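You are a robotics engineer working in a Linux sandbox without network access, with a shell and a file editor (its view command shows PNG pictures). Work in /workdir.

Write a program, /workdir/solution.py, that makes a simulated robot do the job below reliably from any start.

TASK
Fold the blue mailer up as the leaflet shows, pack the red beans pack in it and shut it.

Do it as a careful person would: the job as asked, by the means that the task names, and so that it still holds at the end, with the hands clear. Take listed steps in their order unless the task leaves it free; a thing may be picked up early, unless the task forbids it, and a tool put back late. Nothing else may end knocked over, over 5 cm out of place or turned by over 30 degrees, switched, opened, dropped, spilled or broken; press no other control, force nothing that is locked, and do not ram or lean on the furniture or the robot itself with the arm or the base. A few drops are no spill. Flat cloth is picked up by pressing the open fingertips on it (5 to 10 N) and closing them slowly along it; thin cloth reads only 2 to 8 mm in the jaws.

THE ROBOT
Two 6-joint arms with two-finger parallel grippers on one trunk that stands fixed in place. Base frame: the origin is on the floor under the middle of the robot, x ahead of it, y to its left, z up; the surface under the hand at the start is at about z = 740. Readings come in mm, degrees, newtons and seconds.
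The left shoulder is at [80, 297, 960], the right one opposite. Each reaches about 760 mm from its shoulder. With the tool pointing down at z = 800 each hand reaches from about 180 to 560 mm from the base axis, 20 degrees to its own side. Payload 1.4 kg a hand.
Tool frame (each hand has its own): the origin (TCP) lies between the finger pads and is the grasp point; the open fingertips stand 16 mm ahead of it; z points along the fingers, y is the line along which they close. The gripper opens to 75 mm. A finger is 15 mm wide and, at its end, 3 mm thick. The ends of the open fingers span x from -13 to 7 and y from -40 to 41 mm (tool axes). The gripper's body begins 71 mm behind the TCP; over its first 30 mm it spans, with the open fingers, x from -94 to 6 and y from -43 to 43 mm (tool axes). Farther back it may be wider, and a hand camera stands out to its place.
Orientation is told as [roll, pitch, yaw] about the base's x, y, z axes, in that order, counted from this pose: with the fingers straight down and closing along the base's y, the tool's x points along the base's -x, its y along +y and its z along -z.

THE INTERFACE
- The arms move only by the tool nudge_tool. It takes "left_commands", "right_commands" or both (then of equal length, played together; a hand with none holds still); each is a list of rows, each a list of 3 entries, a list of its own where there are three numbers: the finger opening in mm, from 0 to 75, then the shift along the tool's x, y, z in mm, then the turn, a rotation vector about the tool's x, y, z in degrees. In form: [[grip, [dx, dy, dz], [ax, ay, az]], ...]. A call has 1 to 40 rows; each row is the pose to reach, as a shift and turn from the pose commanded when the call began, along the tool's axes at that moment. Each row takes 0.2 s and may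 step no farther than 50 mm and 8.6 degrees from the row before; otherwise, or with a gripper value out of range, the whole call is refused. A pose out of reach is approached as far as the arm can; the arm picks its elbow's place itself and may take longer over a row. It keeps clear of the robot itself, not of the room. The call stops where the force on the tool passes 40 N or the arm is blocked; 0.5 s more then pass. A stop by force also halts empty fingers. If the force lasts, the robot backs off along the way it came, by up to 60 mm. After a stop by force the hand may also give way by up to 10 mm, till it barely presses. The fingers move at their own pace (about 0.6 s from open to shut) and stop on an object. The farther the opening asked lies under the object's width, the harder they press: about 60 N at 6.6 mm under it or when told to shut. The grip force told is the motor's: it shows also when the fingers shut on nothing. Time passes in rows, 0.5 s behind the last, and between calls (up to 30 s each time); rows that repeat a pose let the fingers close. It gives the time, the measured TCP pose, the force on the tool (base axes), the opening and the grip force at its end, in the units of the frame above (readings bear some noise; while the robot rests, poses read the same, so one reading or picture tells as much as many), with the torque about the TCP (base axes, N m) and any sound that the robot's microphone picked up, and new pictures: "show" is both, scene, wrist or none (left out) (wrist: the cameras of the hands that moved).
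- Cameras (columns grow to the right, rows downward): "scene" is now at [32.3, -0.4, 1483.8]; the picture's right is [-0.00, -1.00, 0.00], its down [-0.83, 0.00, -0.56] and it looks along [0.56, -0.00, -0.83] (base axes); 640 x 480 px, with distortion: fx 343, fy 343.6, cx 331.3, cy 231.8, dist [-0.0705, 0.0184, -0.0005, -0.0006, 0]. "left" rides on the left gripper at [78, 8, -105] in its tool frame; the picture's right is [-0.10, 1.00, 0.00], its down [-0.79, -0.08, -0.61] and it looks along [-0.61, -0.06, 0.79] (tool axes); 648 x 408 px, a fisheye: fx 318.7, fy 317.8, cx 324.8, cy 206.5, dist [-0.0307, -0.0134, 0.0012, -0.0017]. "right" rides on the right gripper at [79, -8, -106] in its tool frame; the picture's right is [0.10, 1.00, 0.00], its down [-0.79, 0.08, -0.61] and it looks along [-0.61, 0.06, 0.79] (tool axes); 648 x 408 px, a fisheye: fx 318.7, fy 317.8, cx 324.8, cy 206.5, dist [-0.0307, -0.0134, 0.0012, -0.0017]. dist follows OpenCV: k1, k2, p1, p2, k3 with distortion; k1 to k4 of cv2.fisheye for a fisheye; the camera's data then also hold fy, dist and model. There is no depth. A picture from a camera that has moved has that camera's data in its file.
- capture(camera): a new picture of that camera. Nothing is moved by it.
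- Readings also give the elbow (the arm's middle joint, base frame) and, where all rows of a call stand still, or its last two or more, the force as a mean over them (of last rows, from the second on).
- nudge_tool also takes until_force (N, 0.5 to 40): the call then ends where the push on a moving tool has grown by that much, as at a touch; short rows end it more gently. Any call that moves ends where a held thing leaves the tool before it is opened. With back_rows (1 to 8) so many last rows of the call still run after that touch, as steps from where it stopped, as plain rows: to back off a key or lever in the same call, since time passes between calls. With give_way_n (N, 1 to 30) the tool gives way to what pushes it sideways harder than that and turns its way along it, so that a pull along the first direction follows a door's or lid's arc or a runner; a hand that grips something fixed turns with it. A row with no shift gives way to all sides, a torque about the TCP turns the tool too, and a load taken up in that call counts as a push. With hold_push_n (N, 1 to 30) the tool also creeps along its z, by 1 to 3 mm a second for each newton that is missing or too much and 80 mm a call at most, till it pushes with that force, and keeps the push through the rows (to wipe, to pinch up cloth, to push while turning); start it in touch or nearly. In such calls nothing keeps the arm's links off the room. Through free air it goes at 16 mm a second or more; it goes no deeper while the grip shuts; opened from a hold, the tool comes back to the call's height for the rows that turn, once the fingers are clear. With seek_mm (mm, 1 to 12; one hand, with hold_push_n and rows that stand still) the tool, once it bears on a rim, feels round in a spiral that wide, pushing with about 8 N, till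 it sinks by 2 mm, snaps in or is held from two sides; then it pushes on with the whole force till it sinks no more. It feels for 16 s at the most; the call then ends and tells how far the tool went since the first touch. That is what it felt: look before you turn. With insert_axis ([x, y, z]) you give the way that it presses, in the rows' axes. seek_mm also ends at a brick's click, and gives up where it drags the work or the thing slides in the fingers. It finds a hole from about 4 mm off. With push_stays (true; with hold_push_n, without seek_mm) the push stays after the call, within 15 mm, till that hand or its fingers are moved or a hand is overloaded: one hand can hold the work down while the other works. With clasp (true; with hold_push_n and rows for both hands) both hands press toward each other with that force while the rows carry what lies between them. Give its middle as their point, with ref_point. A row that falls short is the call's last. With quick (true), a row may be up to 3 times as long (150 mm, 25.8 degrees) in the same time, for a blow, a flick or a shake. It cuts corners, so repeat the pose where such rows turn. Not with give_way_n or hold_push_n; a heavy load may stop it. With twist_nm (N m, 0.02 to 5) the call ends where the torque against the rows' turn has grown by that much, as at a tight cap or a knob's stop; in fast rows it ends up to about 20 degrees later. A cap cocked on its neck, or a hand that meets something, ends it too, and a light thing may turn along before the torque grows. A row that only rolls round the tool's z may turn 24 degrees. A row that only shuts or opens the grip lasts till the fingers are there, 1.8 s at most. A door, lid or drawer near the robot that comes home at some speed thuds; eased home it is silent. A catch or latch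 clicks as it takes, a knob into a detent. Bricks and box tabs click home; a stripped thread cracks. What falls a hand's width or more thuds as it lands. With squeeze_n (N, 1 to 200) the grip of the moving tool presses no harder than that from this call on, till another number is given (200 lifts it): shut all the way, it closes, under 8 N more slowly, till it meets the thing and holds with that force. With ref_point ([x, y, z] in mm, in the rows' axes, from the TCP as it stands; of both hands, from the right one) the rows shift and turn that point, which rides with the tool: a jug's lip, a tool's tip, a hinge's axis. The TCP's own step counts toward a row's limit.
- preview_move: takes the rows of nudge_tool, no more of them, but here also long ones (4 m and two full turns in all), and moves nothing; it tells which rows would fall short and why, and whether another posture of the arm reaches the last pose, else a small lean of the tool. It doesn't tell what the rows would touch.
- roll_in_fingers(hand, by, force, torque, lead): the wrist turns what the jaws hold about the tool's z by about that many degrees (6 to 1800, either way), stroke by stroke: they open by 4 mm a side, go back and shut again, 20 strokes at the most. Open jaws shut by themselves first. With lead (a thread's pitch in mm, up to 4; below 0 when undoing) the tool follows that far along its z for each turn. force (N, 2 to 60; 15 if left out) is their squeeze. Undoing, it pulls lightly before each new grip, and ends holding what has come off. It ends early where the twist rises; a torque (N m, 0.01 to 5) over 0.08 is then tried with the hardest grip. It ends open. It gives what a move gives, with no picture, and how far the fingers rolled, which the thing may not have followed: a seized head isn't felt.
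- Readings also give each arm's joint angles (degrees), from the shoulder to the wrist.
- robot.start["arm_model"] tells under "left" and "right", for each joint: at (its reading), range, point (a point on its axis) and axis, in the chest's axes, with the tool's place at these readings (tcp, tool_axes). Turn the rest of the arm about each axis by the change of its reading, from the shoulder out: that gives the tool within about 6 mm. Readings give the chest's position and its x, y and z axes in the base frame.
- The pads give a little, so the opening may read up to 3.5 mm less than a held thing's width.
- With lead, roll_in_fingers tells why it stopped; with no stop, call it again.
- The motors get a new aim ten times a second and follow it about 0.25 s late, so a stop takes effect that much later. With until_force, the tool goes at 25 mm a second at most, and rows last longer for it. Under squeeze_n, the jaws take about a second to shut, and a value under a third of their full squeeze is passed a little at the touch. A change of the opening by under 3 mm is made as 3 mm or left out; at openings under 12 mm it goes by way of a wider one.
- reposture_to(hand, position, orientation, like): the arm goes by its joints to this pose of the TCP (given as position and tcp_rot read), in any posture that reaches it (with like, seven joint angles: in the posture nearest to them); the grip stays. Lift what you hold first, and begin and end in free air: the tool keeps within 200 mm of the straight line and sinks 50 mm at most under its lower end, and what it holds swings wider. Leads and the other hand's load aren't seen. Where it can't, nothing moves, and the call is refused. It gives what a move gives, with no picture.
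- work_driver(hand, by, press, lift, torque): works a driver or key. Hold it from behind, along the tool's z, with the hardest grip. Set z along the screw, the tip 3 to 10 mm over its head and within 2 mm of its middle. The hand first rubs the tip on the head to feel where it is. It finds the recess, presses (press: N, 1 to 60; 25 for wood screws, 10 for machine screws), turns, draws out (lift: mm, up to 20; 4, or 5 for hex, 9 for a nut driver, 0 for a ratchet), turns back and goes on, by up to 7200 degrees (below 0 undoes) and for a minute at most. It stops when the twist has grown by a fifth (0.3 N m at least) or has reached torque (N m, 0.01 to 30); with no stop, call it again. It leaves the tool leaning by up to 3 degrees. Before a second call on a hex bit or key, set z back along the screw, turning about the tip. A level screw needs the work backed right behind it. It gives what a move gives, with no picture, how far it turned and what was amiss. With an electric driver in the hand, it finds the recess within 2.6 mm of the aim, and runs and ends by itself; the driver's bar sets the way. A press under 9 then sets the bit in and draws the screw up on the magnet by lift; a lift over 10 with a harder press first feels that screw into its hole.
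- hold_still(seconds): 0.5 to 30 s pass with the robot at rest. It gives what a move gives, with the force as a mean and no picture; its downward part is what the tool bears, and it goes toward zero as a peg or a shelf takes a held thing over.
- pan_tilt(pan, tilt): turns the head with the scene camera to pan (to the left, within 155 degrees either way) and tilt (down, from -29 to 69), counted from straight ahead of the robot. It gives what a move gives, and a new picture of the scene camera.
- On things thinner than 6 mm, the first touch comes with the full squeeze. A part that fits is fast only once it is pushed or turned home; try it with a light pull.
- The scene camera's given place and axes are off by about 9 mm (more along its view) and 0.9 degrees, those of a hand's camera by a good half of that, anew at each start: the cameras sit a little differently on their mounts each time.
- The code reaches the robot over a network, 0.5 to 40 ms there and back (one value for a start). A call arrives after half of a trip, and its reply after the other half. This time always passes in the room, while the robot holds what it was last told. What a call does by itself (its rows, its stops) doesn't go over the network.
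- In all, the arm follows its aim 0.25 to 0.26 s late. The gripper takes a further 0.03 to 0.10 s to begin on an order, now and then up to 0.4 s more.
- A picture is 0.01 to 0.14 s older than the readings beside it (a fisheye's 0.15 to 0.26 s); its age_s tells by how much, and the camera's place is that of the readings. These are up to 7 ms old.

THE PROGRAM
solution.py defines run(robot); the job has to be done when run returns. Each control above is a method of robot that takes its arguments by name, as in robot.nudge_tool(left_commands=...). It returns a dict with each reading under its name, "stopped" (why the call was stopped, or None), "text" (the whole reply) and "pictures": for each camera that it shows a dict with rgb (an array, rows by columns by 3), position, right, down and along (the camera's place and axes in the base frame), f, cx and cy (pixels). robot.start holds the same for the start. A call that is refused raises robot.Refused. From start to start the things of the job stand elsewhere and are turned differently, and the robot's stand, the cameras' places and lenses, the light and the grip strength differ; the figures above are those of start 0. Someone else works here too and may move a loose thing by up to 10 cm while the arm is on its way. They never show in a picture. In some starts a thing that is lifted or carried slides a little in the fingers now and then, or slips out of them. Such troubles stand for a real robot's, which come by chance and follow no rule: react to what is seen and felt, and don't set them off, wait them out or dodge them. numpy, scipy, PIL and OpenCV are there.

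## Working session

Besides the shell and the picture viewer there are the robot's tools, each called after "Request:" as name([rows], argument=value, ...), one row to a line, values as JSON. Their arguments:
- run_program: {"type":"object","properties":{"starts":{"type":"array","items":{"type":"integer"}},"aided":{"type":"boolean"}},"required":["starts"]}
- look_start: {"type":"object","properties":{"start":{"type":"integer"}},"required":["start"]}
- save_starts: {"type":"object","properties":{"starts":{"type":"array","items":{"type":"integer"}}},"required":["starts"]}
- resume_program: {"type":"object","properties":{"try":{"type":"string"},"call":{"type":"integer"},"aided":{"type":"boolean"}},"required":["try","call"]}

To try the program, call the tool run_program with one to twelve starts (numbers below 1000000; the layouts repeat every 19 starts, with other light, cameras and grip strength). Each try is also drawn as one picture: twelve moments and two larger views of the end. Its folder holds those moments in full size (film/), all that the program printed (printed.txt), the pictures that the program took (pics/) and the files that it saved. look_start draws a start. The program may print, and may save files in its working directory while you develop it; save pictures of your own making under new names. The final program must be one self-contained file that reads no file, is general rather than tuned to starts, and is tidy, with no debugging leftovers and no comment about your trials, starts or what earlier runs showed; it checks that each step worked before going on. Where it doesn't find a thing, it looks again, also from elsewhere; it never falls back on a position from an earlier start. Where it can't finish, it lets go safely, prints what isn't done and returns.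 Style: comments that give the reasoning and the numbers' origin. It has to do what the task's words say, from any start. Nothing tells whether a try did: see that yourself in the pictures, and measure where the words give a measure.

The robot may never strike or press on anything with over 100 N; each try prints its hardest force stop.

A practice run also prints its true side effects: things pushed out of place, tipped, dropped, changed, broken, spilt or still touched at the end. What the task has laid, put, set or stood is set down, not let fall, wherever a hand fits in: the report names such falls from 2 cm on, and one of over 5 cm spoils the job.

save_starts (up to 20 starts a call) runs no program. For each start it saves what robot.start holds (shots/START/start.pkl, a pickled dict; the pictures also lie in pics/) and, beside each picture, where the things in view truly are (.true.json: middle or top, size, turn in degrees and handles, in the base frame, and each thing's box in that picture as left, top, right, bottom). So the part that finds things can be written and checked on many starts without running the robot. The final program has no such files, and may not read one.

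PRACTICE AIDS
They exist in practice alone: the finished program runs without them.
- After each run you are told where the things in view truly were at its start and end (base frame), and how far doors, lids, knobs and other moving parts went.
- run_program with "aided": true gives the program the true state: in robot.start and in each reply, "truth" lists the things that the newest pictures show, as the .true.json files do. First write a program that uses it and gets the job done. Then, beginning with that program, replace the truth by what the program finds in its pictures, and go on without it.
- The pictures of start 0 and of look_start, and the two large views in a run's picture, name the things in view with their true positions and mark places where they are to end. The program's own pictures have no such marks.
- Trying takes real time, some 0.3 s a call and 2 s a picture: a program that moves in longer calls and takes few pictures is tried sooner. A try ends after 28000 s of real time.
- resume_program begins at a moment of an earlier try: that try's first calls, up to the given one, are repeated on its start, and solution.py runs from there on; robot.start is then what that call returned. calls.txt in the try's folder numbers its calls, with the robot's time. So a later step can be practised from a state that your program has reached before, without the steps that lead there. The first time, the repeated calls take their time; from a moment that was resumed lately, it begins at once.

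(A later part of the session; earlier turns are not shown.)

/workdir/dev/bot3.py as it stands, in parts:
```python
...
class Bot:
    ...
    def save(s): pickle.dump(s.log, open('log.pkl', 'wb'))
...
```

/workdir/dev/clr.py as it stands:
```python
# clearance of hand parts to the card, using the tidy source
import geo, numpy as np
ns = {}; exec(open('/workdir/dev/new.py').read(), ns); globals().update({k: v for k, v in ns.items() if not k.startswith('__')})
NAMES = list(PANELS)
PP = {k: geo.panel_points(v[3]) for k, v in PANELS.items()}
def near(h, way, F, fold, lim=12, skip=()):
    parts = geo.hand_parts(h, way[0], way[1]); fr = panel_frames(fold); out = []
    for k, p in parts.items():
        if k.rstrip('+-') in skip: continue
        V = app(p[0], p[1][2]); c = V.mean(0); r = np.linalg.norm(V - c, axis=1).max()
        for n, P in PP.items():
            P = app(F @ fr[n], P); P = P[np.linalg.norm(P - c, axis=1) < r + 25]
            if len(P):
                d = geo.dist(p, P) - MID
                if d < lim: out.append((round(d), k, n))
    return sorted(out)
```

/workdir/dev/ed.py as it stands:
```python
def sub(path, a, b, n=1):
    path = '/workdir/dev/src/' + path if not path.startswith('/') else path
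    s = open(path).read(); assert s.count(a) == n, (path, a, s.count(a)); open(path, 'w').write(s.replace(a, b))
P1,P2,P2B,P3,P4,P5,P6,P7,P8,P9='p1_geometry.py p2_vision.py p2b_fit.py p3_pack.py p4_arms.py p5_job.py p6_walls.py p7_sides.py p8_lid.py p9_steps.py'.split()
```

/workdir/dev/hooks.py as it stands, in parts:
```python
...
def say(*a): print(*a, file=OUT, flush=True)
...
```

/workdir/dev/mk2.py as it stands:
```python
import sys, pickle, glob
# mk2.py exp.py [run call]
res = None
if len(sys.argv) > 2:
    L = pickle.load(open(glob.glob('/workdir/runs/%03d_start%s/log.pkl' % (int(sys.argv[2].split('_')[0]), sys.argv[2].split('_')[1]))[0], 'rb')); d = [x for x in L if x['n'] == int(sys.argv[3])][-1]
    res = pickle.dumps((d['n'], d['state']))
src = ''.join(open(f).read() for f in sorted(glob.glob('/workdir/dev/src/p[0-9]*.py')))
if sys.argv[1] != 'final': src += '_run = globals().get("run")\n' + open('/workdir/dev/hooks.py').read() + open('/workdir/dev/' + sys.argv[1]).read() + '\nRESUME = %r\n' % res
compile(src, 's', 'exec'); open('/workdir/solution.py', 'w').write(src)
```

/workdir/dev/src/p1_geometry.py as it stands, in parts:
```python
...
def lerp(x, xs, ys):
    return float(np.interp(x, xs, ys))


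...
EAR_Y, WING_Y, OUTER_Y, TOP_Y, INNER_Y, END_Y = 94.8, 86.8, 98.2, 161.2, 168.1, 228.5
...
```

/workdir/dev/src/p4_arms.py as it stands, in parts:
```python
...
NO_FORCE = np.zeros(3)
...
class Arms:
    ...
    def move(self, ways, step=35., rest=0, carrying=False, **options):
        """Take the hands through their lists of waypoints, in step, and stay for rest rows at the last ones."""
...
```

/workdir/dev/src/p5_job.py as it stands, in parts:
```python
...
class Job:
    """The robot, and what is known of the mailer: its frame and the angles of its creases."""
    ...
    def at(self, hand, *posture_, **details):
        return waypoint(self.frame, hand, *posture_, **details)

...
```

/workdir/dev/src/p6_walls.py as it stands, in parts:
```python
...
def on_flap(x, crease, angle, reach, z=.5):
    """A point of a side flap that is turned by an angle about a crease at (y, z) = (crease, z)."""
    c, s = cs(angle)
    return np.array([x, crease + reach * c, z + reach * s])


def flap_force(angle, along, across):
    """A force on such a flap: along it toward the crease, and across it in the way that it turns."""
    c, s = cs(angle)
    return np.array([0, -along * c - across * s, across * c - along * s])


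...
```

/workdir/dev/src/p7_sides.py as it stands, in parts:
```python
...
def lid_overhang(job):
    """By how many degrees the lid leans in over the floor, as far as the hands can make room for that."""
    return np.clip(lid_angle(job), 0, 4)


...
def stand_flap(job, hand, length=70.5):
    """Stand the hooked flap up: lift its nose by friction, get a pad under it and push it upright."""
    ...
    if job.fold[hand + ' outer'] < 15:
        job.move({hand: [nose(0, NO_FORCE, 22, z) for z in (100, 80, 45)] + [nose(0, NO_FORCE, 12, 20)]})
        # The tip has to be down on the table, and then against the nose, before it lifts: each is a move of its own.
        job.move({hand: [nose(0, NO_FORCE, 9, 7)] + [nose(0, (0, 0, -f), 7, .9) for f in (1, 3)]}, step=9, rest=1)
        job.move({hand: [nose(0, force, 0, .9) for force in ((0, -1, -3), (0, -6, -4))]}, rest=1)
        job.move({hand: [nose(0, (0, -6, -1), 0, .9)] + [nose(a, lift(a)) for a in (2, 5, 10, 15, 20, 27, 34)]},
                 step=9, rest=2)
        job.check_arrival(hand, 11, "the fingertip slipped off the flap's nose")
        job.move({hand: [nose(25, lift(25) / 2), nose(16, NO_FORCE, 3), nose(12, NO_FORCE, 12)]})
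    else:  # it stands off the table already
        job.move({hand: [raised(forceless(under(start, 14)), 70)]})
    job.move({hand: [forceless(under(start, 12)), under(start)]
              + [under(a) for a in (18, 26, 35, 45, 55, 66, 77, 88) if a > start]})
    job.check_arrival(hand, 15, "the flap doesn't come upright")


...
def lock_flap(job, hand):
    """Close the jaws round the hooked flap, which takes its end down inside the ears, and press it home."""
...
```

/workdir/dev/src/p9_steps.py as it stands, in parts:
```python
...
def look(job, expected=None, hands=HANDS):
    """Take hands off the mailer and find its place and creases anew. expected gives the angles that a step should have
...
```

```bash
cd /workdir/dev && export OMP_NUM_THREADS=1 && cat > x219.py <<'E'
def work(robot):
    job = Job(robot); hand = 'right'; length = 70.5
    def nose(angle, force, out=0, z=0):
        opening = max(lerp(angle, (2, 28), (40, 66)), lerp(z, (7, 45), (40, 68)))
        x = lerp(z, (20, 45), (-34 - 2.3 * lid_overhang(job), -50))
        return job.at(hand, on_flap(x, OUTER_Y, angle, length + out, z + .5), -8,
                      (lerp(angle, (5, 30), (-9, -17)), lerp(angle, (5, 35), (16, 26))), opening, 1, force)
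    def lift(angle):
        return flap_force(angle, 6, lerp(angle, (0, 18, 35), (0, 3.3, 2)))
    say('left F', job.arms.reading['left_ft_force'])
    job.move({hand: [nose(25, lift(25) / 2), nose(16, NO_FORCE, 3), nose(12, NO_FORCE, 12)]}, show='both')
    say('left F', job.arms.reading['left_ft_force'])
E
python3 mk2.py x219.py 86_219 159 && echo ok; for s in 214 218 224 225 226 227 229 230 231; do sed -n '/== lock the right side/,/lock_flap/p' ../runs/086_start$s/trace.txt | grep "stand_flap" | sed -n 4,5p | cut -c1-120; done
```

```text
ok
167 494 stand_flap:1537<close_side  r(-34 125 56) e(-2 -3 1) F(3 2 -0) g65.1 | ro=33 rt=11  
168 495 stand_flap:1540<close_side  r(-34 140 30) e(-3 -15 4) F(-7 -3 -0) g58.9 | ri=110 ro=15  
164 488 stand_flap:1537<close_side  r(-35 127 53) e(-3 -0 -2) F(1 3 -0) g65.0 | ro=30  
165 489 stand_flap:1540<close_side  r(-30 158 25) e(1 2 -1) F(-4 2 1) g49.9 | ri=82 ro=10  
165 493 stand_flap:1537<close_side  r(-35 126 54) e(-4 -2 -1) F(2 3 0) g65.2 | ro=32  
166 494 stand_flap:1540<close_side  r(-31 155 26) e(1 -0 -0) F(-0 -0 -1) g48.9 | ro=8   STOP stopped in row 3 (right han
159 489 stand_flap:1537<close_side  r(-35 126 54) e(-3 -1 -1) F(3 3 -0) g65.4 | ro=31 rt=12  
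160 490 stand_flap:1540<close_side  r(-30 156 26) e(2 1 -0) F(-2 1 1) g49.8 | ri=80 ro=11  
162 484 stand_flap:1537<close_side  r(-35 125 54) e(-4 -2 -1) F(3 4 -0) g65.7 | ro=31 rt=13  
163 485 stand_flap:1540<close_side  r(-31 156 26) e(-0 0 -0) F(-3 0 1) g50.2 | ri=80 ro=11 rt=11  
168 494 stand_flap:1537<close_side  r(-35 127 53) e(-3 -0 -2) F(2 4 1) g65.1 | ro=30 rt=12  
169 495 stand_flap:1540<close_side  r(-32 156 26) e(-0 0 0) F(-0 -1 -0) g48.9 | M(377 56 741)0 t0 ro=8 rt=11   STOP stop
164 486 stand_flap:1537<close_side  r(-42 127 54) e(-4 -0 -1) F(2 3 1) g65.1 | ro=30  
165 488 stand_flap:1540<close_side  r(-36 156 25) e(2 0 -1) F(-3 0 0) g49.9 | ri=79 ro=10  
172 508 stand_flap:1537<close_side  r(-34 127 54) e(-3 -1 -1) F(3 4 0) g65.0 | ro=31 rt=13  
173 509 stand_flap:1540<close_side  r(-30 156 26) e(1 1 0) F(-1 -1 2) g49.9 | ri=82 ro=11 rt=11  
181 536 stand_flap:1537<close_side  r(-35 127 53) e(-3 0 -2) F(3 3 1) g65.0 | ro=30  
182 538 stand_flap:1540<close_side  r(-30 157 26) e(1 1 -0) F(-0 0 -0) g49.0 | ro=8   STOP stopped in row 3 (right hand)
```

Request:
resume_program(try="086_start219", call=159, aided=true)

```text
start 219: the program ran to its end; ended at 483 s after 2 calls; force stops 0; side effects: kit box is still touched; picture: runs/088_start219/film.png
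truly, at the start (base frame, mm): blue mailer middle [285.0, 150.0, 741.0], turned -83.0 degrees; red beans pack middle [431.0, -177.0, 758.0], turned 60.0 degrees; blue mailer inside top [289.0, 151.0, 743.0], turned -83.0 degrees; carrying knob middle [282.0, -441.0, 755.0], turned -90.0 degrees; cayenne shaker middle [372.0, -451.0, 774.0], turned -90.0 degrees; toothpick cup middle [302.0, -521.0, 774.0], turned -90.0 degrees; salt shaker middle [432.0, -521.0, 774.0], turned -90.0 degrees; blue mailer front wall middle [201.0, 140.0, 741.0], turned to 0.0 degrees (shut 90.0, open 0.0); blue mailer back wall middle [371.0, 160.0, 741.0], turned to -0.0 degrees (shut 90.0, open 0.0); blue mailer left outer wall middle [270.0, 279.0, 741.0], turned to -0.0 degrees (shut 90.0, open 0.0); blue mailer left front ear middle [188.0, 258.0, 741.0], turned to -0.0 degrees (shut 90.0, open 0.0); blue mailer left back ear middle [355.0, 278.0, 741.0], turned to 0.0 degrees (shut 90.0, open 0.0); blue mailer left wall top middle [266.0, 314.0, 741.0], turned to 0.0 degrees (shut 90.0, open 0.0); blue mailer right outer wall middle [301.0, 21.0, 741.0], turned to -0.0 degrees (shut 90.0, open 0.0); blue mailer right front ear middle [216.0, 22.0, 741.0], turned to -0.0 degrees (shut 90.0, open 0.0); blue mailer right back ear middle [383.0, 42.0, 741.0], turned to 0.0 degrees (shut 90.0, open 0.0)
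truly, at the end (base frame, mm): blue mailer middle [374.0, 55.0, 741.0], turned -91.0 degrees; red beans pack middle [505.0, -220.0, 758.0], turned 1.0 degrees; blue mailer inside top [378.0, 55.0, 743.0], turned -91.0 degrees; blue mailer left inner wall middle [374.0, 147.0, 775.0], turned to 100.3 degrees (shut 90.0, open 0.0); blue mailer right inner wall middle [372.0, -103.0, 782.0], turned to 87.5 degrees (shut 90.0, open 0.0); blue mailer left outer wall middle [375.0, 154.0, 773.0], turned to 89.6 degrees (shut 90.0, open 0.0); blue mailer right wall top middle [372.0, -109.0, 751.0], turned to 10.8 degrees (shut 90.0, open 0.0); blue mailer left back ear middle [406.0, 150.0, 772.0], turned to 89.5 degrees (shut 90.0, open 0.0); blue mailer left wall top middle [374.0, 150.0, 805.0], turned to 78.9 degrees (shut 90.0, open 0.0); blue mailer right outer wall middle [372.0, -75.0, 746.0], turned to 7.6 degrees (shut 90.0, open 0.0); blue mailer right front ear middle [341.0, -42.0, 772.0], turned to 84.5 degrees (shut 90.0, open 0.0); blue mailer front wall middle [318.0, 56.0, 773.0], turned to 87.9 degrees (shut 90.0, open 0.0); blue mailer back wall middle [429.0, 55.0, 773.0], turned to 88.0 degrees (shut 90.0, open 0.0); blue mailer right back ear middle [404.0, -40.0, 772.0], turned to 90.6 degrees (shut 90.0, open 0.0); blue mailer left lid wing middle [428.0, 165.0, 857.0], turned to 0.0 degrees (shut 90.0, open 0.0); blue mailer right lid wing middle [426.0, -55.0, 857.0], turned to 0.4 degrees (shut 90.0, open 0.0)
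truly, parts that move: blue mailer front wall turns from 90 (shut) to 0 (open) degrees: 0 at the start, 0 to 143.6 on the way, 87.9 at the end; blue mailer back wall turns from 90 (shut) to 0 (open) degrees: -0 at the start, -0 to 146.7 on the way, 88 at the end; blue mailer left outer wall turns from 90 (shut) to 0 (open) degrees: -0 at the start, -0.1 to 90.5 on the way, 89.6 at the end; blue mailer left front ear turns from 90 (shut) to 0 (open) degrees: -0 at the start, -14.9 to 150.1 on the way, 89.5 at the end; blue mailer left back ear turns from 90 (shut) to 0 (open) degrees: 0 at the start, -24.5 to 158.5 on the way, 89.5 at the end; blue mailer left wall top turns from 90 (shut) to 0 (open) degrees: 0 at the start, 0 to 80.4 on the way, 78.9 at the end; blue mailer right outer wall turns from 90 (shut) to 0 (open) degrees: -0 at the start, -0 to 31.1 on the way, 7.6 at the end; blue mailer right front ear turns from 90 (shut) to 0 (open) degrees: -0 at the start, -15.4 to 147.1 on the way, 84.5 at the end
real 478
```

```bash
cd /workdir/dev && cut -c1-220 ../runs/088_start219/trace.txt; ls ../runs/088_start219/pics; python3 - <<'E'
from PIL import Image
import glob
fs=sorted(glob.glob('/workdir/runs/088_start219/pics/*.png'))[-2:]
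ims=[Image.open(f) for f in fs]; print(fs)
W=sum(i.width for i in ims); o=Image.new('RGB',(W,480)); x=0
for i in ims: o.paste(i,(x,0)); x+=i.width
o.save('v.png')
E
```

```text
left F [0.4, -0.8, 25.6]
160 482   r(-40 156 25) e(0 0 -1) F(-0 0 0) g49.4 | M(374 55 741)-1 t0 P(505 -220 758)1 t0 back=88 front=88 lbe=90 lfe=90 li=100 lo=90 lt=79 rbe=91 rfe=84 ri=88 ro=8 rt=11   STOP stopped in row 3 (right hand): the held t
161 483   l(-21 57 -3) e(-10 7 -8) F(2 -1 26) g0.0 r(-39 157 25) e(1 1 -1) F(-3 2 1) g49.4 |  
left F [1.5, -1.1, 25.6]
200_right.json
200_right.png
200_scene.json
200_scene.png
201_left.json
201_left.png
201_right.json
201_right.png
201_scene.json
201_scene.png
['/workdir/runs/088_start219/pics/201_right.png', '/workdir/runs/088_start219/pics/201_scene.png']
```

View /workdir/dev/v.png

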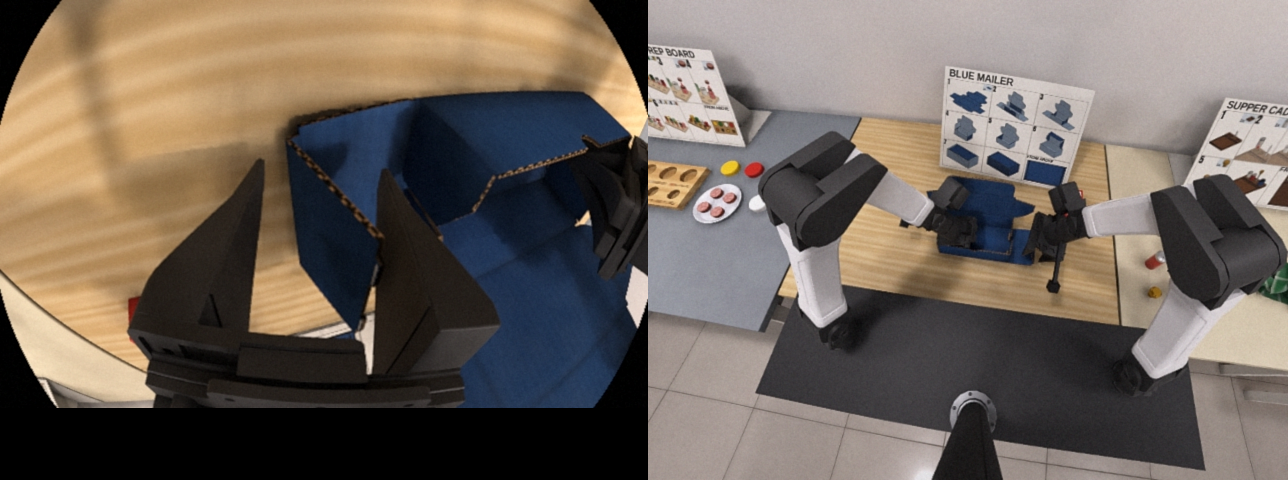

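```bash
cd /workdir/dev && export OMP_NUM_THREADS=1 && cp -r src src_bak_086 && cat > e1.py <<'E'
from ed import *
sub(P7, '''    def nose(angle, force, out=0, z=0):
        opening = max(lerp(angle, (2, 28), (40, 66)), lerp(z, (7, 45), (40, 68)))  # the hook stays between the fingers
''', '''    def nose(angle, force, out=0, z=0, opening=40):
        # The hook stays between the fingers, touched by the outer one alone.
        opening = max(opening, lerp(angle, (2, 28), (40, 66)), lerp(z, (7, 45), (40, 68)))
''')
sub(P7, '''[nose(25, lift(25) / 2), nose(16, NO_FORCE, 3), nose(12, NO_FORCE, 12)]})''',
 '''[nose(25, lift(25) / 2, 0, 0, 65), nose(16, NO_FORCE, 3, 0, 65), nose(12, NO_FORCE, 12, 0, 70)]})''')
E
PYTHONPATH=. python3 e1.py && cat > x219.py <<'E'
def work(robot):
    job = Job(robot); hand = 'right'
    real = job.move; n = [0]
    def skip(*a, **k):
        n[0] += 1
        if n[0] > 4: real(*a, **k)
    job.move = skip; check = job.check_arrival
    stand_flap(job, hand); job.move = real
    job.arms.clicks = 0
    lock_flap(job, hand)
    look(job, {hand + ' outer': 90, hand + ' top': 79, hand + ' inner': 100})
E
python3 mk2.py x219.py 86_219 159 && echo ok
```

```text
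ok
```

Request:
resume_program(try="086_start219", call=159, aided=true)

```text
start 219: the program ran to its end; ended at 484 s after 3 calls; force stops 0; side effects: kit box is still touched; kit box right side is still touched; kit box flap is still touched; picture: runs/089_start219/film.png
truly, at the start (base frame, mm): blue mailer middle [285.0, 150.0, 741.0], turned -83.0 degrees; red beans pack middle [431.0, -177.0, 758.0], turned 60.0 degrees; blue mailer inside top [289.0, 151.0, 743.0], turned -83.0 degrees; carrying knob middle [282.0, -441.0, 755.0], turned -90.0 degrees; cayenne shaker middle [372.0, -451.0, 774.0], turned -90.0 degrees; toothpick cup middle [302.0, -521.0, 774.0], turned -90.0 degrees; salt shaker middle [432.0, -521.0, 774.0], turned -90.0 degrees; blue mailer front wall middle [201.0, 140.0, 741.0], turned to 0.0 degrees (shut 90.0, open 0.0); blue mailer back wall middle [371.0, 160.0, 741.0], turned to -0.0 degrees (shut 90.0, open 0.0); blue mailer left outer wall middle [270.0, 279.0, 741.0], turned to -0.0 degrees (shut 90.0, open 0.0); blue mailer left front ear middle [188.0, 258.0, 741.0], turned to -0.0 degrees (shut 90.0, open 0.0); blue mailer left back ear middle [355.0, 278.0, 741.0], turned to 0.0 degrees (shut 90.0, open 0.0); blue mailer left wall top middle [266.0, 314.0, 741.0], turned to 0.0 degrees (shut 90.0, open 0.0); blue mailer right outer wall middle [301.0, 21.0, 741.0], turned to -0.0 degrees (shut 90.0, open 0.0); blue mailer right front ear middle [216.0, 22.0, 741.0], turned to -0.0 degrees (shut 90.0, open 0.0); blue mailer right back ear middle [383.0, 42.0, 741.0], turned to 0.0 degrees (shut 90.0, open 0.0)
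truly, at the end (base frame, mm): blue mailer middle [380.0, 60.0, 742.0], turned -86.0 degrees; red beans pack middle [505.0, -220.0, 758.0], turned 1.0 degrees; blue mailer inside top [384.0, 60.0, 743.0], turned -86.0 degrees; blue mailer right inner wall middle [387.0, -31.0, 815.0], turned to 86.4 degrees (shut 90.0, open 0.0); blue mailer left inner wall middle [373.0, 151.0, 775.0], turned to 100.4 degrees (shut 90.0, open 0.0); blue mailer right wall top middle [389.0, -61.0, 804.0], turned to 11.0 degrees (shut 90.0, open 0.0); blue mailer left outer wall middle [373.0, 158.0, 773.0], turned to 89.6 degrees (shut 90.0, open 0.0); blue mailer right front ear middle [356.0, -38.0, 773.0], turned to 87.2 degrees (shut 90.0, open 0.0); blue mailer left back ear middle [404.0, 157.0, 772.0], turned to 89.5 degrees (shut 90.0, open 0.0); blue mailer left wall top middle [373.0, 155.0, 805.0], turned to 78.9 degrees (shut 90.0, open 0.0); blue mailer right outer wall middle [388.0, -49.0, 771.0], turned to 69.4 degrees (shut 90.0, open 0.0); blue mailer right back ear middle [418.0, -32.0, 773.0], turned to 90.6 degrees (shut 90.0, open 0.0); blue mailer front wall middle [325.0, 56.0, 773.0], turned to 87.9 degrees (shut 90.0, open 0.0); blue mailer right lid wing middle [443.0, -46.0, 857.0], turned to 0.4 degrees (shut 90.0, open 0.0); blue mailer back wall middle [435.0, 64.0, 773.0], turned to 88.0 degrees (shut 90.0, open 0.0); blue mailer lid middle [435.0, 64.0, 857.0], turned to 3.6 degrees (shut 90.0, open 0.0)
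truly, parts that move: blue mailer front wall turns from 90 (shut) to 0 (open) degrees: 0 at the start, 0 to 87.9 on the way, 87.9 at the end; blue mailer back wall turns from 90 (shut) to 0 (open) degrees: -0 at the start, -0 to 88 on the way, 88 at the end; blue mailer left outer wall turns from 90 (shut) to 0 (open) degrees: -0 at the start, -0 to 89.6 on the way, 89.6 at the end; blue mailer left front ear turns from 90 (shut) to 0 (open) degrees: -0 at the start, -0 to -0 on the way, -0 at the end; blue mailer left back ear turns from 90 (shut) to 0 (open) degrees: 0 at the start, 0 to 89.5 on the way, 89.5 at the end; blue mailer left wall top turns from 90 (shut) to 0 (open) degrees: 0 at the start, 0 to 78.9 on the way, 78.9 at the end; blue mailer right outer wall turns from 90 (shut) to 0 (open) degrees: -0 at the start, -0 to 69.4 on the way, 69.4 at the end; blue mailer right front ear turns from 90 (shut) to 0 (open) degrees: -0 at the start, -0 to 87.2 on the way, 87.2 at the end
TROUBLE the flap doesn't come upright
real 11
```

```bash
cd /workdir/dev && cut -c1-200 ../runs/089_start219/trace.txt; for r in 085 086; do for d in ../runs/${r}_start*; do for side in left right; do sed -n "/== lock the $side side/,/lock_flap/p" $d/trace.txt | grep "stand_flap" | tail -1 | cut -c1-130 | sed "s/^[0-9]* [0-9]* stand_flap:[0-9]*<close_side/${d: -3}/"; done; done; done
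```

```text
160 481 skip:2011<stand_flap  r(-38 145 29) e(1 -1 -0) F(-1 1 0) g69.9 | M(373 56 741)-1 t0 P(505 -220 758)1 t0 back=88 front=88 lbe=90 li=100 lo=90 lt=79 rbe=91 rfe=84 ri=86 ro=10 rt=11  
161 484 skip:2011<stand_flap  r(2 82 73) e(18 14 4) F(-1 10 1) g72.6 | M(380 60 742)4 t0 lid=4 rfe=87 ro=69  
TROUBLE the flap doesn't come upright
162 484  capt  |  
212  l(-16 71 69) e(-0 3 -0) F(-3 4 1) g73.3 | lfe=88 lo=83  
212  r(-14 68 71) e(2 0 1) F(-4 4 1) g70.7 | rfe=89 ri=88 ro=88 rt=11  
213  l(-16 70 69) e(-0 2 -1) F(-4 3 1) g70.5 | lo=87  
213  r(-15 68 71) e(1 -0 1) F(-4 4 1) g70.5 | rfe=89 ro=89  
214  l(-16 70 70) e(0 1 0) F(-4 4 1) g73.3 | lfe=89 lo=85  
214  r(-13 69 72) e(3 1 2) F(-4 4 2) g70.6 | rfe=89 ro=86  
215  l(-17 70 70) e(-1 2 -0) F(-2 2 -0) g70.6 | lfe=89 lo=86  
215  r(-15 69 72) e(1 1 2) F(-2 4 0) g72.9 | rfe=89 ro=85  
216  l(-17 70 69) e(-1 2 -1) F(-4 3 1) g70.7 | lo=86  
216  r(-14 71 71) e(2 2 1) F(-3 3 1) g73.3 | rfe=89 ro=84  
217  l(-18 71 69) e(-2 2 -1) F(-4 3 0) g70.5 | lfe=89 lo=86  
217  r(-15 69 71) e(1 1 1) F(-3 4 2) g70.5 | rfe=89 ro=87  
219  l(-16 71 68) e(-0 2 -2) F(-4 3 1) g73.2 | lfe=89 lo=84  
219  r(-13 70 70) e(3 1 1) F(-3 5 1) g73.2 | rfe=89 ro=84  
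220  l(-17 69 69) e(-1 1 -1) F(-1 2 2) g70.6 | lo=88  
220  r(-14 69 72) e(2 0 3) F(-3 4 1) g73.3 | rfe=89 ro=86  
221  l(-18 70 70) e(-2 1 0) F(-3 4 1) g73.4 | lo=86  
221  r(-15 69 72) e(1 0 2) F(-1 4 0) g73.1 | rfe=89 ro=86  
222  l(-17 71 69) e(-1 2 -1) F(-3 2 2) g70.7 | lfe=89 lo=85  
222  r(-15 70 70) e(1 1 0) F(-2 5 0) g72.9 | rfe=89 ro=84  
223  l(-16 71 69) e(0 2 -1) F(-2 3 1) g73.3 | lo=84  
223  r(-14 70 71) e(2 1 1) F(-4 5 0) g73.2 | rfe=89 ro=86  
214  l(-15 70 69) e(1 2 -1) F(-3 4 2) g73.3 | lfe=89 lo=84  
214  r(-13 68 72) e(3 0 2) F(1 2 1) g71.8 | rfe=89 ri=87 ro=86  
218  l(-16 69 68) e(0 1 -2) F(-4 3 1) g73.6 | lfe=89 lo=85  
218  r(-14 69 71) e(2 1 1) F(-2 3 2) g72.8 | rfe=89 ro=86  
219  l(-16 72 69) e(-0 3 -1) F(-4 3 1) g73.2 | lfe=88 lo=82  
219  r(-9 71 73) e(7 2 3) F(-3 4 -0) g72.1 | M(377 59 741)3 t0 rfe=89 ro=83  
224  l(-16 70 70) e(0 2 -0) F(-3 2 0) g73.4 | lfe=89 lo=86  
224  r(-14 69 70) e(2 0 0) F(-4 5 1) g70.7 | rfe=89 ro=87  
225  l(-17 70 69) e(-1 1 -1) F(-4 3 1) g73.2 | lfe=89 lo=85  
225  r(-14 68 71) e(2 -1 1) F(-3 4 1) g70.7 | rfe=89 ro=88 rt=11  
226  l(-16 70 69) e(0 1 -0) F(-2 2 -0) g73.5 | lfe=89 lo=86  
226  r(-14 70 70) e(2 1 0) F(-2 4 1) g72.8 | rfe=89 ro=84  
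227  l(-16 71 68) e(0 3 -2) F(-3 2 -0) g73.4 | lo=83  
227  r(-14 69 71) e(2 1 1) F(-3 4 2) g70.5 | rfe=89 ro=86  
228  l(-17 71 69) e(-1 3 -1) F(-1 3 0) g70.5 | lo=86  
228  r(-15 70 69) e(1 1 -0) F(-1 4 1) g72.0 | rfe=89 ro=85  
229  l(-17 71 69) e(-1 2 -1) F(-3 3 0) g72.9 | lo=84  
229  r(-14 70 70) e(2 1 0) F(-2 4 2) g70.6 | rfe=89 ro=86  
230  l(-16 70 70) e(-0 2 0) F(-3 3 2) g73.1 | lfe=89 lo=84  
230  r(-14 69 71) e(2 1 1) F(-5 4 2) g73.0 | rfe=89 ro=86  
231  l(-16 70 70) e(0 2 0) F(-4 4 2) g73.0 | lfe=88 lo=84  
231  r(-14 69 71) e(2 1 1) F(-4 5 1) g73.0 | rfe=89 ro=86  
```

```bash
cd /workdir/dev && cat chk.py; echo ------; cat chk2.py; echo -----; cat st.py; grep -n "def lid_angle" -A4 src/*.py
```

```text
exec(open('/workdir/dev/dry3.py').read())
W = [dict(front=80, back=78, lid=-3), dict(front=89, back=89, lid=5)]; W2 = [dict(front=85, back=84, lid=-3), dict(front=89, back=89, lid=5)]
LE = one('left', front_ear=88, back_ear=88); RE = one('right', front_ear=88, back_ear=88); LL = one('left', outer=90, top=80, inner=99); RL = one('right', outer=90, top=80, inner=99)
HOME = '; job.withdraw(*HANDS)'
B = (379, 55, 0); FL = one('left', inner=40); w = lambda W, *d: [{**f, **{k: v for x in d for k, v in x.items()}} for f in W]
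FING = 'tip fing base'
C = {
 'earsL': (B, 'hold_floor(job,"right", 18); fold_back_ear(job,"left"); fold_front_ear(job,"left")', w(W, FL), [(FING, 'left front ear,left back ear,floor')]),
 'earsR': (B, 'hold_floor(job,"left", 18); fold_back_ear(job,"right"); fold_front_ear(job,"right")', w(W, FL, LE), [(FING, 'right front ear,right back ear,floor')]),
 'rollL': (B, 'hold_floor(job,"right", 18); roll_flap(job,"left",36); right_back_wall(job,"left"); right_front_wall(job,"left")', w(W, LE, RE), [('tip', 'left,floor')]),
 'standL': (B, 'hold_floor(job,"right", 25); stand_flap(job,"left")', w(W2, LE, RE, one('left', inner=87, top=11)), [('tip', 'floor')]),
 'lockL': (B, 'hold_floor(job,"right", 25); stand_flap(job,"left"); rec.clear(); lock_flap(job,"left")', w(W2, LE, RE, LL), [(FING + ' plate', 'left inner,left top,left outer,floor')]),
 'rollR': (B, 'hold_floor(job,"left", 18); roll_flap(job,"right",12)', w(W2, LE, RE, LL), [('tip', 'right,floor')]),
 'standR': (B, 'hold_floor(job,"left", 25); stand_flap(job,"right")', w(W2, LE, RE, LL, one('right', inner=87, top=11)), [('tip', 'floor')]),
 'lockR': (B, 'hold_floor(job,"left", 25); stand_flap(job,"right"); rec.clear(); lock_flap(job,"right")', w(W2, LE, RE, LL, RL), [(FING + ' plate', 'right inner,right top,right outer,floor')]),
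 'open': (B, 'open_lid(job)', w(W2, LE, RE, LL, RL), [('tip', 'floor')]),
 'shut': (B, 'job.fold.update(tuck=52); shut_lid(job)', [], []),
 'wingR': (B, 'fold_wing(job,"right")', w(W2, LE, RE, LL, RL), [(FING, 'right wing,lid,tuck')]),
 'wingL': (B, 'fold_wing(job,"left")', w(W2, LE, RE, LL, RL, one('right', wing=92)), [(FING, 'left wing,lid,tuck')]),
 'tuck': (B, 'fold_tuck(job)', w(W2, LE, RE, LL, RL, both(wing=92)), [(FING, 'tuck')]),
}
ns['rec'] = rec
for k in sys.argv[1:] or C:
    print('--', k); pl, code, folds, ig = C[k]; report(dry(pl, code + HOME, dict(back=88, lid=-12 if k == 'wingL' else -4, tuck=0)), folds, ig + [('tip fing base plate', 'wing,lid,tuck')], 4)
------
exec(open('/workdir/dev/chk.py').read().split("ns['rec'] = rec")[0]); ns['rec'] = rec
# clearance of every part to lid/wing/tuck, with the lid leaning in
for k in sys.argv[1:]:
    pl, code, folds, ig = C[k]; folds=[{**folds[-1], 'back':88, 'lid':6}]; R=dry(pl, code + HOME, dict(back=88, lid=-4, tuck=0)); G={}
    for r in R: G.setdefault((r[0],r[1]),[]).append(r)
    print('--',k)
    for g,rs in G.items():
        worst={}
        for i,r in enumerate(rs):
            for d,p,n in near(r[1],r[2],r[6],folds[0],14):
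                if any(x in n for x in('wing','lid','tuck')): worst.setdefault((p.rstrip('+-'),n),{}).setdefault(i,d)
        for w,v in worst.items(): print('  ',g,len(rs),w,' '.join('%d:%d'%x for x in v.items()))
-----
# st.py run "step header" names : true angles when a step begins
import sys,glob,pickle,re
for f in sorted(glob.glob('/workdir/runs/%03d_start*/trace.txt'%int(sys.argv[1]))):
    v={}
    for l in open(f):
        if l.startswith('== '+sys.argv[2]): break
        if l[0].isdigit(): v.update(re.findall(r'(\w+)=(-?\d+)',l.split('|')[1]))
    print(f.split('/')[-2][9:],' '.join('%s=%s'%(k,v.get(k,0)) for k in sys.argv[3:]))
src/p8_lid.py:8:def lid_angle(job):
src/p8_lid.py-9-    """How far the lid leans in from upright."""
src/p8_lid.py-10-    return job.fold['back'] + job.fold['lid'] - 90
src/p8_lid.py-11-
src/p8_lid.py-12-
```

View /workdir/runs/089_start219/film.png

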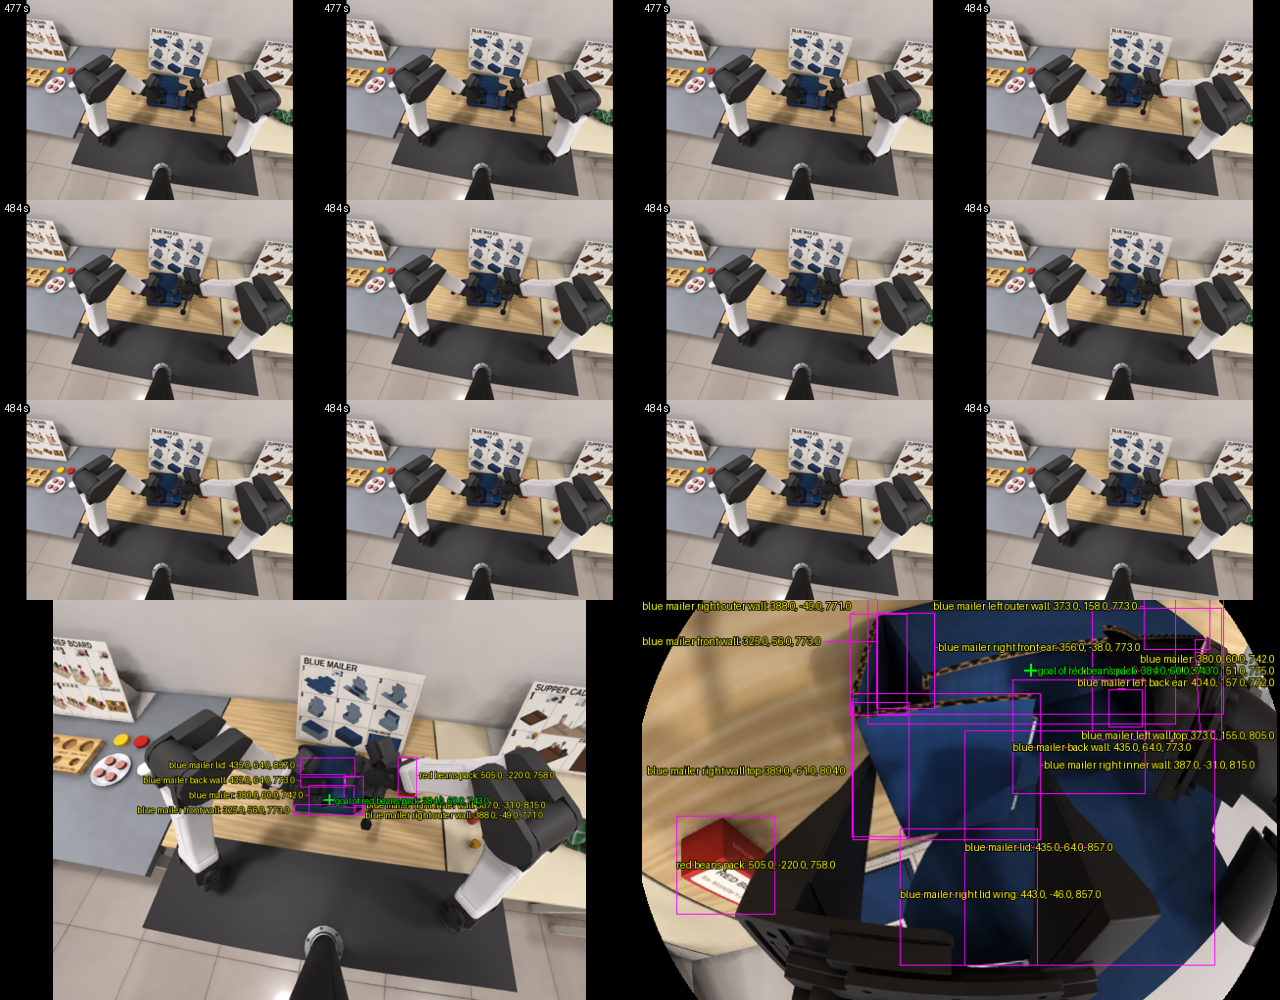

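```bash
cd /workdir/dev && export OMP_NUM_THREADS=1 && for r in 85 86; do python3 st.py $r "lock the right side" back lid rw tuck | tr '\n' ';'; echo; done; python3 chk2.py standR lockR; cat dry3.py | head -70; grep "^LOOK" ../runs/086_start219/trace.txt | sed -n 8,16p | cut -c1-150
```

```text
212 back=89 lid=2 rw=0 tuck=0;213 back=89 lid=2 rw=0 tuck=0;214 back=88 lid=0 rw=0 tuck=0;215 back=89 lid=2 rw=0 tuck=0;216 back=88 lid=2 rw=0 tuck=0;217 back=89 lid=0 rw=0 tuck=0;218 back=79 lid=2 rw=0 tuck=0;219 back=88 lid=0 rw=0 tuck=0;220 back=87 lid=0 rw=0 tuck=-2;221 back=89 lid=2 rw=0 tuck=-2;222 back=88 lid=2 rw=0 tuck=0;223 back=88 lid=1 rw=0 tuck=-2;
214 back=88 lid=0 rw=0 tuck=0;217 back=0 lid=0 rw=0 tuck=0;218 back=88 lid=2 rw=0 tuck=0;219 back=88 lid=6 rw=0 tuck=-2;224 back=88 lid=2 rw=0 tuck=0;225 back=89 lid=2 rw=0 tuck=0;226 back=89 lid=0 rw=0 tuck=0;227 back=89 lid=2 rw=0 tuck=0;228 back=89 lid=2 rw=0 tuck=0;229 back=88 lid=4 rw=0 tuck=-2;230 back=88 lid=0 rw=0 tuck=0;231 back=89 lid=0 rw=0 tuck=0;
-- standR
   ('press_down:57', 'left') 18 ('j5', 'tuck') 7:10 8:4 9:3 10:4 11:4 12:4 13:4 14:4 15:4 16:4 17:4
   ('stand_flap:131', 'right') 17 ('base', 'right wing') 15:3 16:0
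   ('stand_flap:131', 'right') 17 ('plate', 'right wing') 15:14 16:7
   ('stand_flap:131', 'right') 17 ('fing', 'right wing') 16:9
   ('stand_flap:133', 'right') 4 ('base', 'right wing') 0:4 1:10 2:9 3:9
   ('stand_flap:133', 'right') 4 ('plate', 'right wing') 0:7 1:10 2:9 3:9
   ('stand_flap:134', 'right') 3 ('base', 'right wing') 0:3 1:3 2:3
   ('stand_flap:134', 'right') 3 ('plate', 'right wing') 0:3 1:3 2:3
   ('stand_flap:135', 'right') 10 ('base', 'right wing') 0:3 1:2 2:-2 3:-4 4:-2 5:-1 6:0 7:1 8:3 9:6
   ('stand_flap:135', 'right') 10 ('plate', 'right wing') 0:3 1:2 2:-1 3:0 4:0 5:1 6:4 7:11
   ('stand_flap:138', 'right') 3 ('base', 'right wing') 0:0 1:-4 2:-6
   ('stand_flap:138', 'right') 3 ('plate', 'right wing') 0:7 1:-1 2:2
   ('stand_flap:138', 'right') 3 ('fing', 'right wing') 2:9
   ('stand_flap:141', 'right') 13 ('base', 'right wing') 0:-6 1:4 2:13 4:12 5:9 6:9 7:11 8:12 9:9 10:7 11:3 12:-2
   ('stand_flap:141', 'right') 13 ('plate', 'right wing') 0:9 11:12 12:7
   ('stand_flap:141', 'right') 13 ('fing', 'right wing') 0:10 1:10 5:12 6:13 9:13 10:12 11:9 12:9
   ('stand_flap:141', 'right') 13 ('base', 'lid') 10:8 11:-1 12:-3
   ('stand_flap:141', 'right') 13 ('base', 'tuck') 10:10 11:-7 12:-6
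   ('stand_flap:141', 'right') 13 ('fing', 'tuck') 10:11 11:7 12:7
   ('stand_flap:141', 'right') 13 ('fing', 'lid') 10:12 11:7 12:7
   ('stand_flap:141', 'right') 13 ('plate', 'tuck') 11:8 12:-3
   ('stand_flap:141', 'right') 13 ('plate', 'lid') 12:6
   ('withdraw:63', 'left') 32 ('j5', 'tuck') 0:4 1:4 2:4 3:4 4:4 5:4 6:4 7:4 8:4 9:4 10:4 11:4 12:4 13:4 14:4 15:4 16:4 17:4 18:4 19:3 20:3 21:3 22:4 23:10
   ('withdraw:63', 'right') 32 ('base', 'tuck') 0:-6 1:-6 2:-6 3:-6 4:-6 5:-6 6:-6 7:1
   ('withdraw:63', 'right') 32 ('base', 'lid') 0:-3 1:-3 2:-3 3:-3 4:-3 5:-3 6:-3
   ('withdraw:63', 'right') 32 ('plate', 'tuck') 0:-3 1:-3 2:-3 3:-3 4:-3 5:-3 6:-3 7:4
   ('withdraw:63', 'right') 32 ('base', 'right wing') 0:-2 1:-2 2:-2 3:-2 4:-2 5:-2 6:-2
   ('withdraw:63', 'right') 32 ('plate', 'lid') 0:6 1:6 2:6 3:6 4:6 5:6 6:6
   ('withdraw:63', 'right') 32 ('fing', 'lid') 0:7 1:7 2:7 3:7 4:7 5:7 6:7
   ('withdraw:63', 'right') 32 ('fing', 'tuck') 0:7 1:7 2:7 3:7 4:7 5:7 6:7
   ('withdraw:63', 'right') 32 ('plate', 'right wing') 0:7 1:7 2:7 3:7 4:7 5:7 6:7
   ('withdraw:63', 'right') 32 ('fing', 'right wing') 0:9 1:9 2:9 3:9 4:9 5:9 6:9
-- lockR
   ('lock_flap:184', 'right') 6 ('base', 'lid') 0:-6 1:1 2:7 3:13 4:10 5:7
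   ('lock_flap:184', 'right') 6 ('base', 'tuck') 0:-6 1:-3 2:1 3:6 4:6 5:5
   ('lock_flap:184', 'right') 6 ('base', 'right wing') 0:-2 1:4 2:7 3:11 4:10 5:8
   ('lock_flap:184', 'right') 6 ('plate', 'tuck') 0:3 1:7 2:10 5:14
   ('lock_flap:184', 'right') 6 ('fing', 'lid') 0:7 1:11 5:10
   ('lock_flap:184', 'right') 6 ('fing', 'right wing') 0:7 1:11 5:10
   ('lock_flap:184', 'right') 6 ('plate', 'right wing') 0:7 1:14
   ('lock_flap:184', 'right') 6 ('plate', 'lid') 0:10
   ('lock_flap:184', 'right') 6 ('fing', 'tuck') 1:11 4:13 5:7
   ('lock_flap:185', 'right') 9 ('base', 'tuck') 0:-1 1:-3 2:-3 3:-3 4:0 5:3 6:7 7:11
   ('lock_flap:185', 'right') 9 ('base', 'lid') 0:4 1:1 2:-2 3:-3 4:-3 5:-2 6:-2 7:-1 8:-1
   ('lock_flap:185', 'right') 9 ('base', 'right wing') 0:5 1:3 2:1 3:-2 4:-2 5:-2 6:-1 7:-1 8:-1
   ('lock_flap:185', 'right') 9 ('fing', 'tuck') 0:7 1:7
   ('lock_flap:185', 'right') 9 ('plate', 'tuck') 0:8 1:3 2:3 3:3 4:4 5:4 6:7 7:10
   ('lock_flap:185', 'right') 9 ('fing', 'lid') 0:9 1:7 2:7 3:8 4:8 5:9 6:9 7:9 8:10
   ('lock_flap:185', 'right') 9 ('fing', 'right wing') 0:10 1:9 2:8 3:8 4:8 5:9 6:9 7:10 8:10
   ('lock_flap:185', 'right') 9 ('plate', 'lid') 2:13 3:8 4:4 5:4 6:4 7:5 8:5
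   ('lock_flap:185', 'right') 9 ('plate', 'right wing') 3:13 4:9 5:5 6:5 7:5 8:5
   ('lock_flap:186', 'right') 1 ('base', 'lid') 0:0
   ('lock_flap:186', 'right') 1 ('base', 'right wing') 0:0
   ('lock_flap:186', 'right') 1 ('plate', 'lid') 0:5
   ('lock_flap:186', 'right') 1 ('plate', 'right wing') 0:5
   ('lock_flap:186', 'right') 1 ('fing', 'lid') 0:11
   ('lock_flap:186', 'right') 1 ('fing', 'right wing') 0:11
   ('withdraw:63', 'left') 31 ('j5', 'tuck') 0:4 1:4 2:4 3:4 4:4 5:4 6:4 7:4 8:3 9:4 10:10
   ('press_ridge:164', 'right') 1 ('base', 'lid') 0:0
   ('press_ridge:164', 'right') 1 ('base', 'right wing') 0:0
   ('press_ridge:164', 'right') 1 ('plate', 'right wing') 0:5
   ('press_ridge:164', 'right') 1 ('plate', 'lid') 0:6
   ('press_ridge:164', 'right') 1 ('fing', 'lid') 0:10
   ('press_ridge:164', 'right') 1 ('fing', 'right wing') 0:11
   ('press_ridge:165', 'right') 1 ('base', 'right wing') 0:-1
   ('press_ridge:165', 'right') 1 ('base', 'lid') 0:0
   ('press_ridge:165', 'right') 1 ('plate', 'right wing') 0:5
   ('press_ridge:165', 'right') 1 ('plate', 'lid') 0:6
   ('press_ridge:165', 'right') 1 ('fing', 'lid') 0:10
   ('press_ridge:165', 'right') 1 ('fing', 'right wing') 0:11
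   ('press_ridge:173', 'right') 2 ('base', 'lid') 0:0 1:0
   ('press_ridge:173', 'right') 2 ('base', 'right wing') 0:0 1:0
   ('press_ridge:173', 'right') 2 ('plate', 'lid') 0:6 1:5
   ('press_ridge:173', 'right') 2 ('plate', 'right wing') 0:6 1:5
   ('press_ridge:173', 'right') 2 ('fing', 'lid') 0:11 1:11
   ('press_ridge:173', 'right') 2 ('fing', 'right wing') 0:11 1:11
   ('lock_flap:191', 'right') 1 ('base', 'lid') 0:0
   ('lock_flap:191', 'right') 1 ('base', 'right wing') 0:0
   ('lock_flap:191', 'right') 1 ('plate', 'lid') 0:5
   ('lock_flap:191', 'right') 1 ('plate', 'right wing') 0:5
   ('lock_flap:191', 'right') 1 ('fing', 'lid') 0:11
   ('lock_flap:191', 'right') 1 ('fing', 'right wing') 0:11
   ('lock_flap:192', 'right') 6 ('base', 'lid') 0:-1 1:-1 2:11
   ('lock_flap:192', 'right') 6 ('base', 'right wing') 0:-1 1:4
   ('lock_flap:192', 'right') 6 ('plate', 'lid') 0:5 1:10
   ('lock_flap:192', 'right') 6 ('plate', 'right wing') 0:5
   ('lock_flap:192', 'right') 6 ('fing', 'lid') 0:10 1:10
   ('lock_flap:192', 'right') 6 ('fing', 'right wing') 0:10 1:11
   ('lock_flap:192', 'right') 6 ('base', 'tuck') 1:0 2:-1 3:3
   ('lock_flap:192', 'right') 6 ('plate', 'tuck') 1:5 2:4 3:7
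   ('lock_flap:192', 'right') 6 ('fing', 'tuck') 2:11
# dry run with card clearance.  import: exec(open('dry3.py').read()); rec = dry((x,y,yaw), code, fold)
exec(open('/workdir/dev/clr.py').read())
from caps import iksep, fr as capfr, alld, LINK, CAPS
class Fake:
    clock = 0; Refused = KeyError
    start = pickle.load(open('/workdir/shots/18/start.pkl', 'rb'))
def _call(self, name, **kw):
    Fake.clock += .5 + kw.get('seconds', 0) + .2 * len(kw.get('left_commands', kw.get('right_commands', []))); self.clicks += 1
    self.reading = {**self.reading, 'text': '', 'stopped': None, 'pictures': {}}; return self.reading
Arms.call = _call; Arms.lag = lambda s, h: np.zeros(3); Arms.opening = lambda s, h: 2.3 if s.way(h)[1] == 0 else s.way(h)[1]; Arms.tips = lambda s, h: s.way(h)[0]
rec = []; _step = Arm.step_to
def _rstep(self, way):
    c = _step(self, way); self.now = (c, way[1]); f = sys._getframe(1)
    while f.f_code.co_name in ('move', '<listcomp>', '<dictcomp>', 'jaws', 'pinch', 'settle'): f = f.f_back
    o = job.arms.arm[OTHER[self.hand]]; rec.append(('%s:%d' % (f.f_code.co_name, f.f_lineno), self.hand, way, c, getattr(o, 'now', (o.command, 75)), self.room(way), job.frame)); return c
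Arm.step_to = _rstep
def dry(place, code, fold={}):
    global job
    rec.clear(); Fake.clock = 0; job = ns['job'] = Job(Fake()); job.frame = lying(*place); job.fold.update(fold)
    for h in HANDS: a = job.arms.arm[h]; a.way = job.home(h)[0]; a.command = a.way[0] @ T(p=-TIP)
    ns['see_pack'] = lambda job: (lying(510, -220, 0), PACK)
    try: exec(code, ns)
    except Trouble as e: import traceback; print(traceback.format_exc()[-500:])
    return list(rec)
def beam_gap(h, c, g):
    S = np.vstack([geo.surf(p) for p in geo.hand_parts(h, c @ T(p=TIP), g).values()])
    return min(np.max([S[:, 0] - 150, 787 - S[:, 2], S[:, 2] - 850], 0).min(), np.maximum(np.hypot(S[:, 0] - 60, S[:, 1] - 300 * SIDE[h]) - 58, S[:, 2] - 1010).min())
def both(**kw): return {h + ' ' + k.replace('_', ' '): v for h in HANDS for k, v in kw.items()}
def one(h, **kw): return {h + ' ' + k.replace('_', ' '): v for k, v in kw.items()}
def report(rec, folds, ignore=(), lim=8, everything=False):
    groups = {}
    for r in rec: groups.setdefault((r[0], r[1]), []).append(r)
    for (name, h), rs in groups.items():
        sep = [iksep(r[3], r[2][1], *r[4])[0] if h == 'left' else iksep(*r[4], r[3], r[2][1])[0] for r in rs]
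        beam = [beam_gap(h, r[3], r[2][1]) for r in rs]; J = [r[5] for r in rs]
        tab = [min(app(p[0], p[1][2])[:, 2].min() for k, p in geo.hand_parts(h, r[2][0], r[2][1]).items() if k[:3] != 'tip') - 740 for r in rs]
        worst = {}
        for i, r in enumerate(rs):
            for fold in folds:
                for d, k, n in near(h, r[2], r[6], fold, lim):
                    k = k.rstrip('+-')
                    if not any(k in parts.split() and any(p in n for p in panels.split(',')) for parts, panels in ignore) and d < worst.get((k, n), (99,))[0]: worst[k, n] = (d, i)
        bad = ' '.join('%s%.0f@%d' % (t, min(a), np.argmin(a)) for t, a, l in (('J', J, 5), ('other', sep, 22), ('beam', beam, 22), ('table', tab, 5)) if min(a) < l or everything)
        bad += ''.join(' %s/%s %d@%d' % (*k, *v) for k, v in sorted(worst.items(), key=lambda x: x[1])[:6])
        if bad: print(name, h[0], 'n%d' % len(rs), bad)
LOOK [377.6  54.9  -0.5] off [0.9 0.8 0.3] doubt 0.05 rfe=87 rbe=93
LOOK [378.1  53.4  -0.7] off [ 1.4 -0.7  0.1] doubt 0.05 front=88 back=88 lt=0(true 11) li=98(true 87)
LOOK [374.7  56.2  -0.9] off [ 0.9  0.  -0.1] doubt 0.04 lo=90 lt=79
LOOK [375.1  57.7  -0.9] off [ 1.3  0.5 -0.2] doubt 0.08 rt=0(true 11) ri=98(true 87)
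LOOK [373.7  57.6  -0.6] off [1.  1.4 0.1] doubt 0.06 ro=9 rt=0(true 11) ri=98(true 88)
LOOK [373.9  57.6  -0.7] off [1.1 1.4 0.1] doubt 0.06 ro=21 rt=0(true 10) ri=89(true 79)
LOOK [380.   53.2  -0.3] off [0.3 1.1 0.5] doubt 0.12 rfe=84(true 90) ro=90 rt=79 ri=100
LOOK [380.5  53.2  -0.3] off [0.9 1.2 0.4] doubt 0.11 lid=-12 rfe=84(true 90)
LOOK [380.2  51.5  -0.1] off [ 0.6 -0.6  0.7] doubt 0.10 rfe=84(true 90)
```

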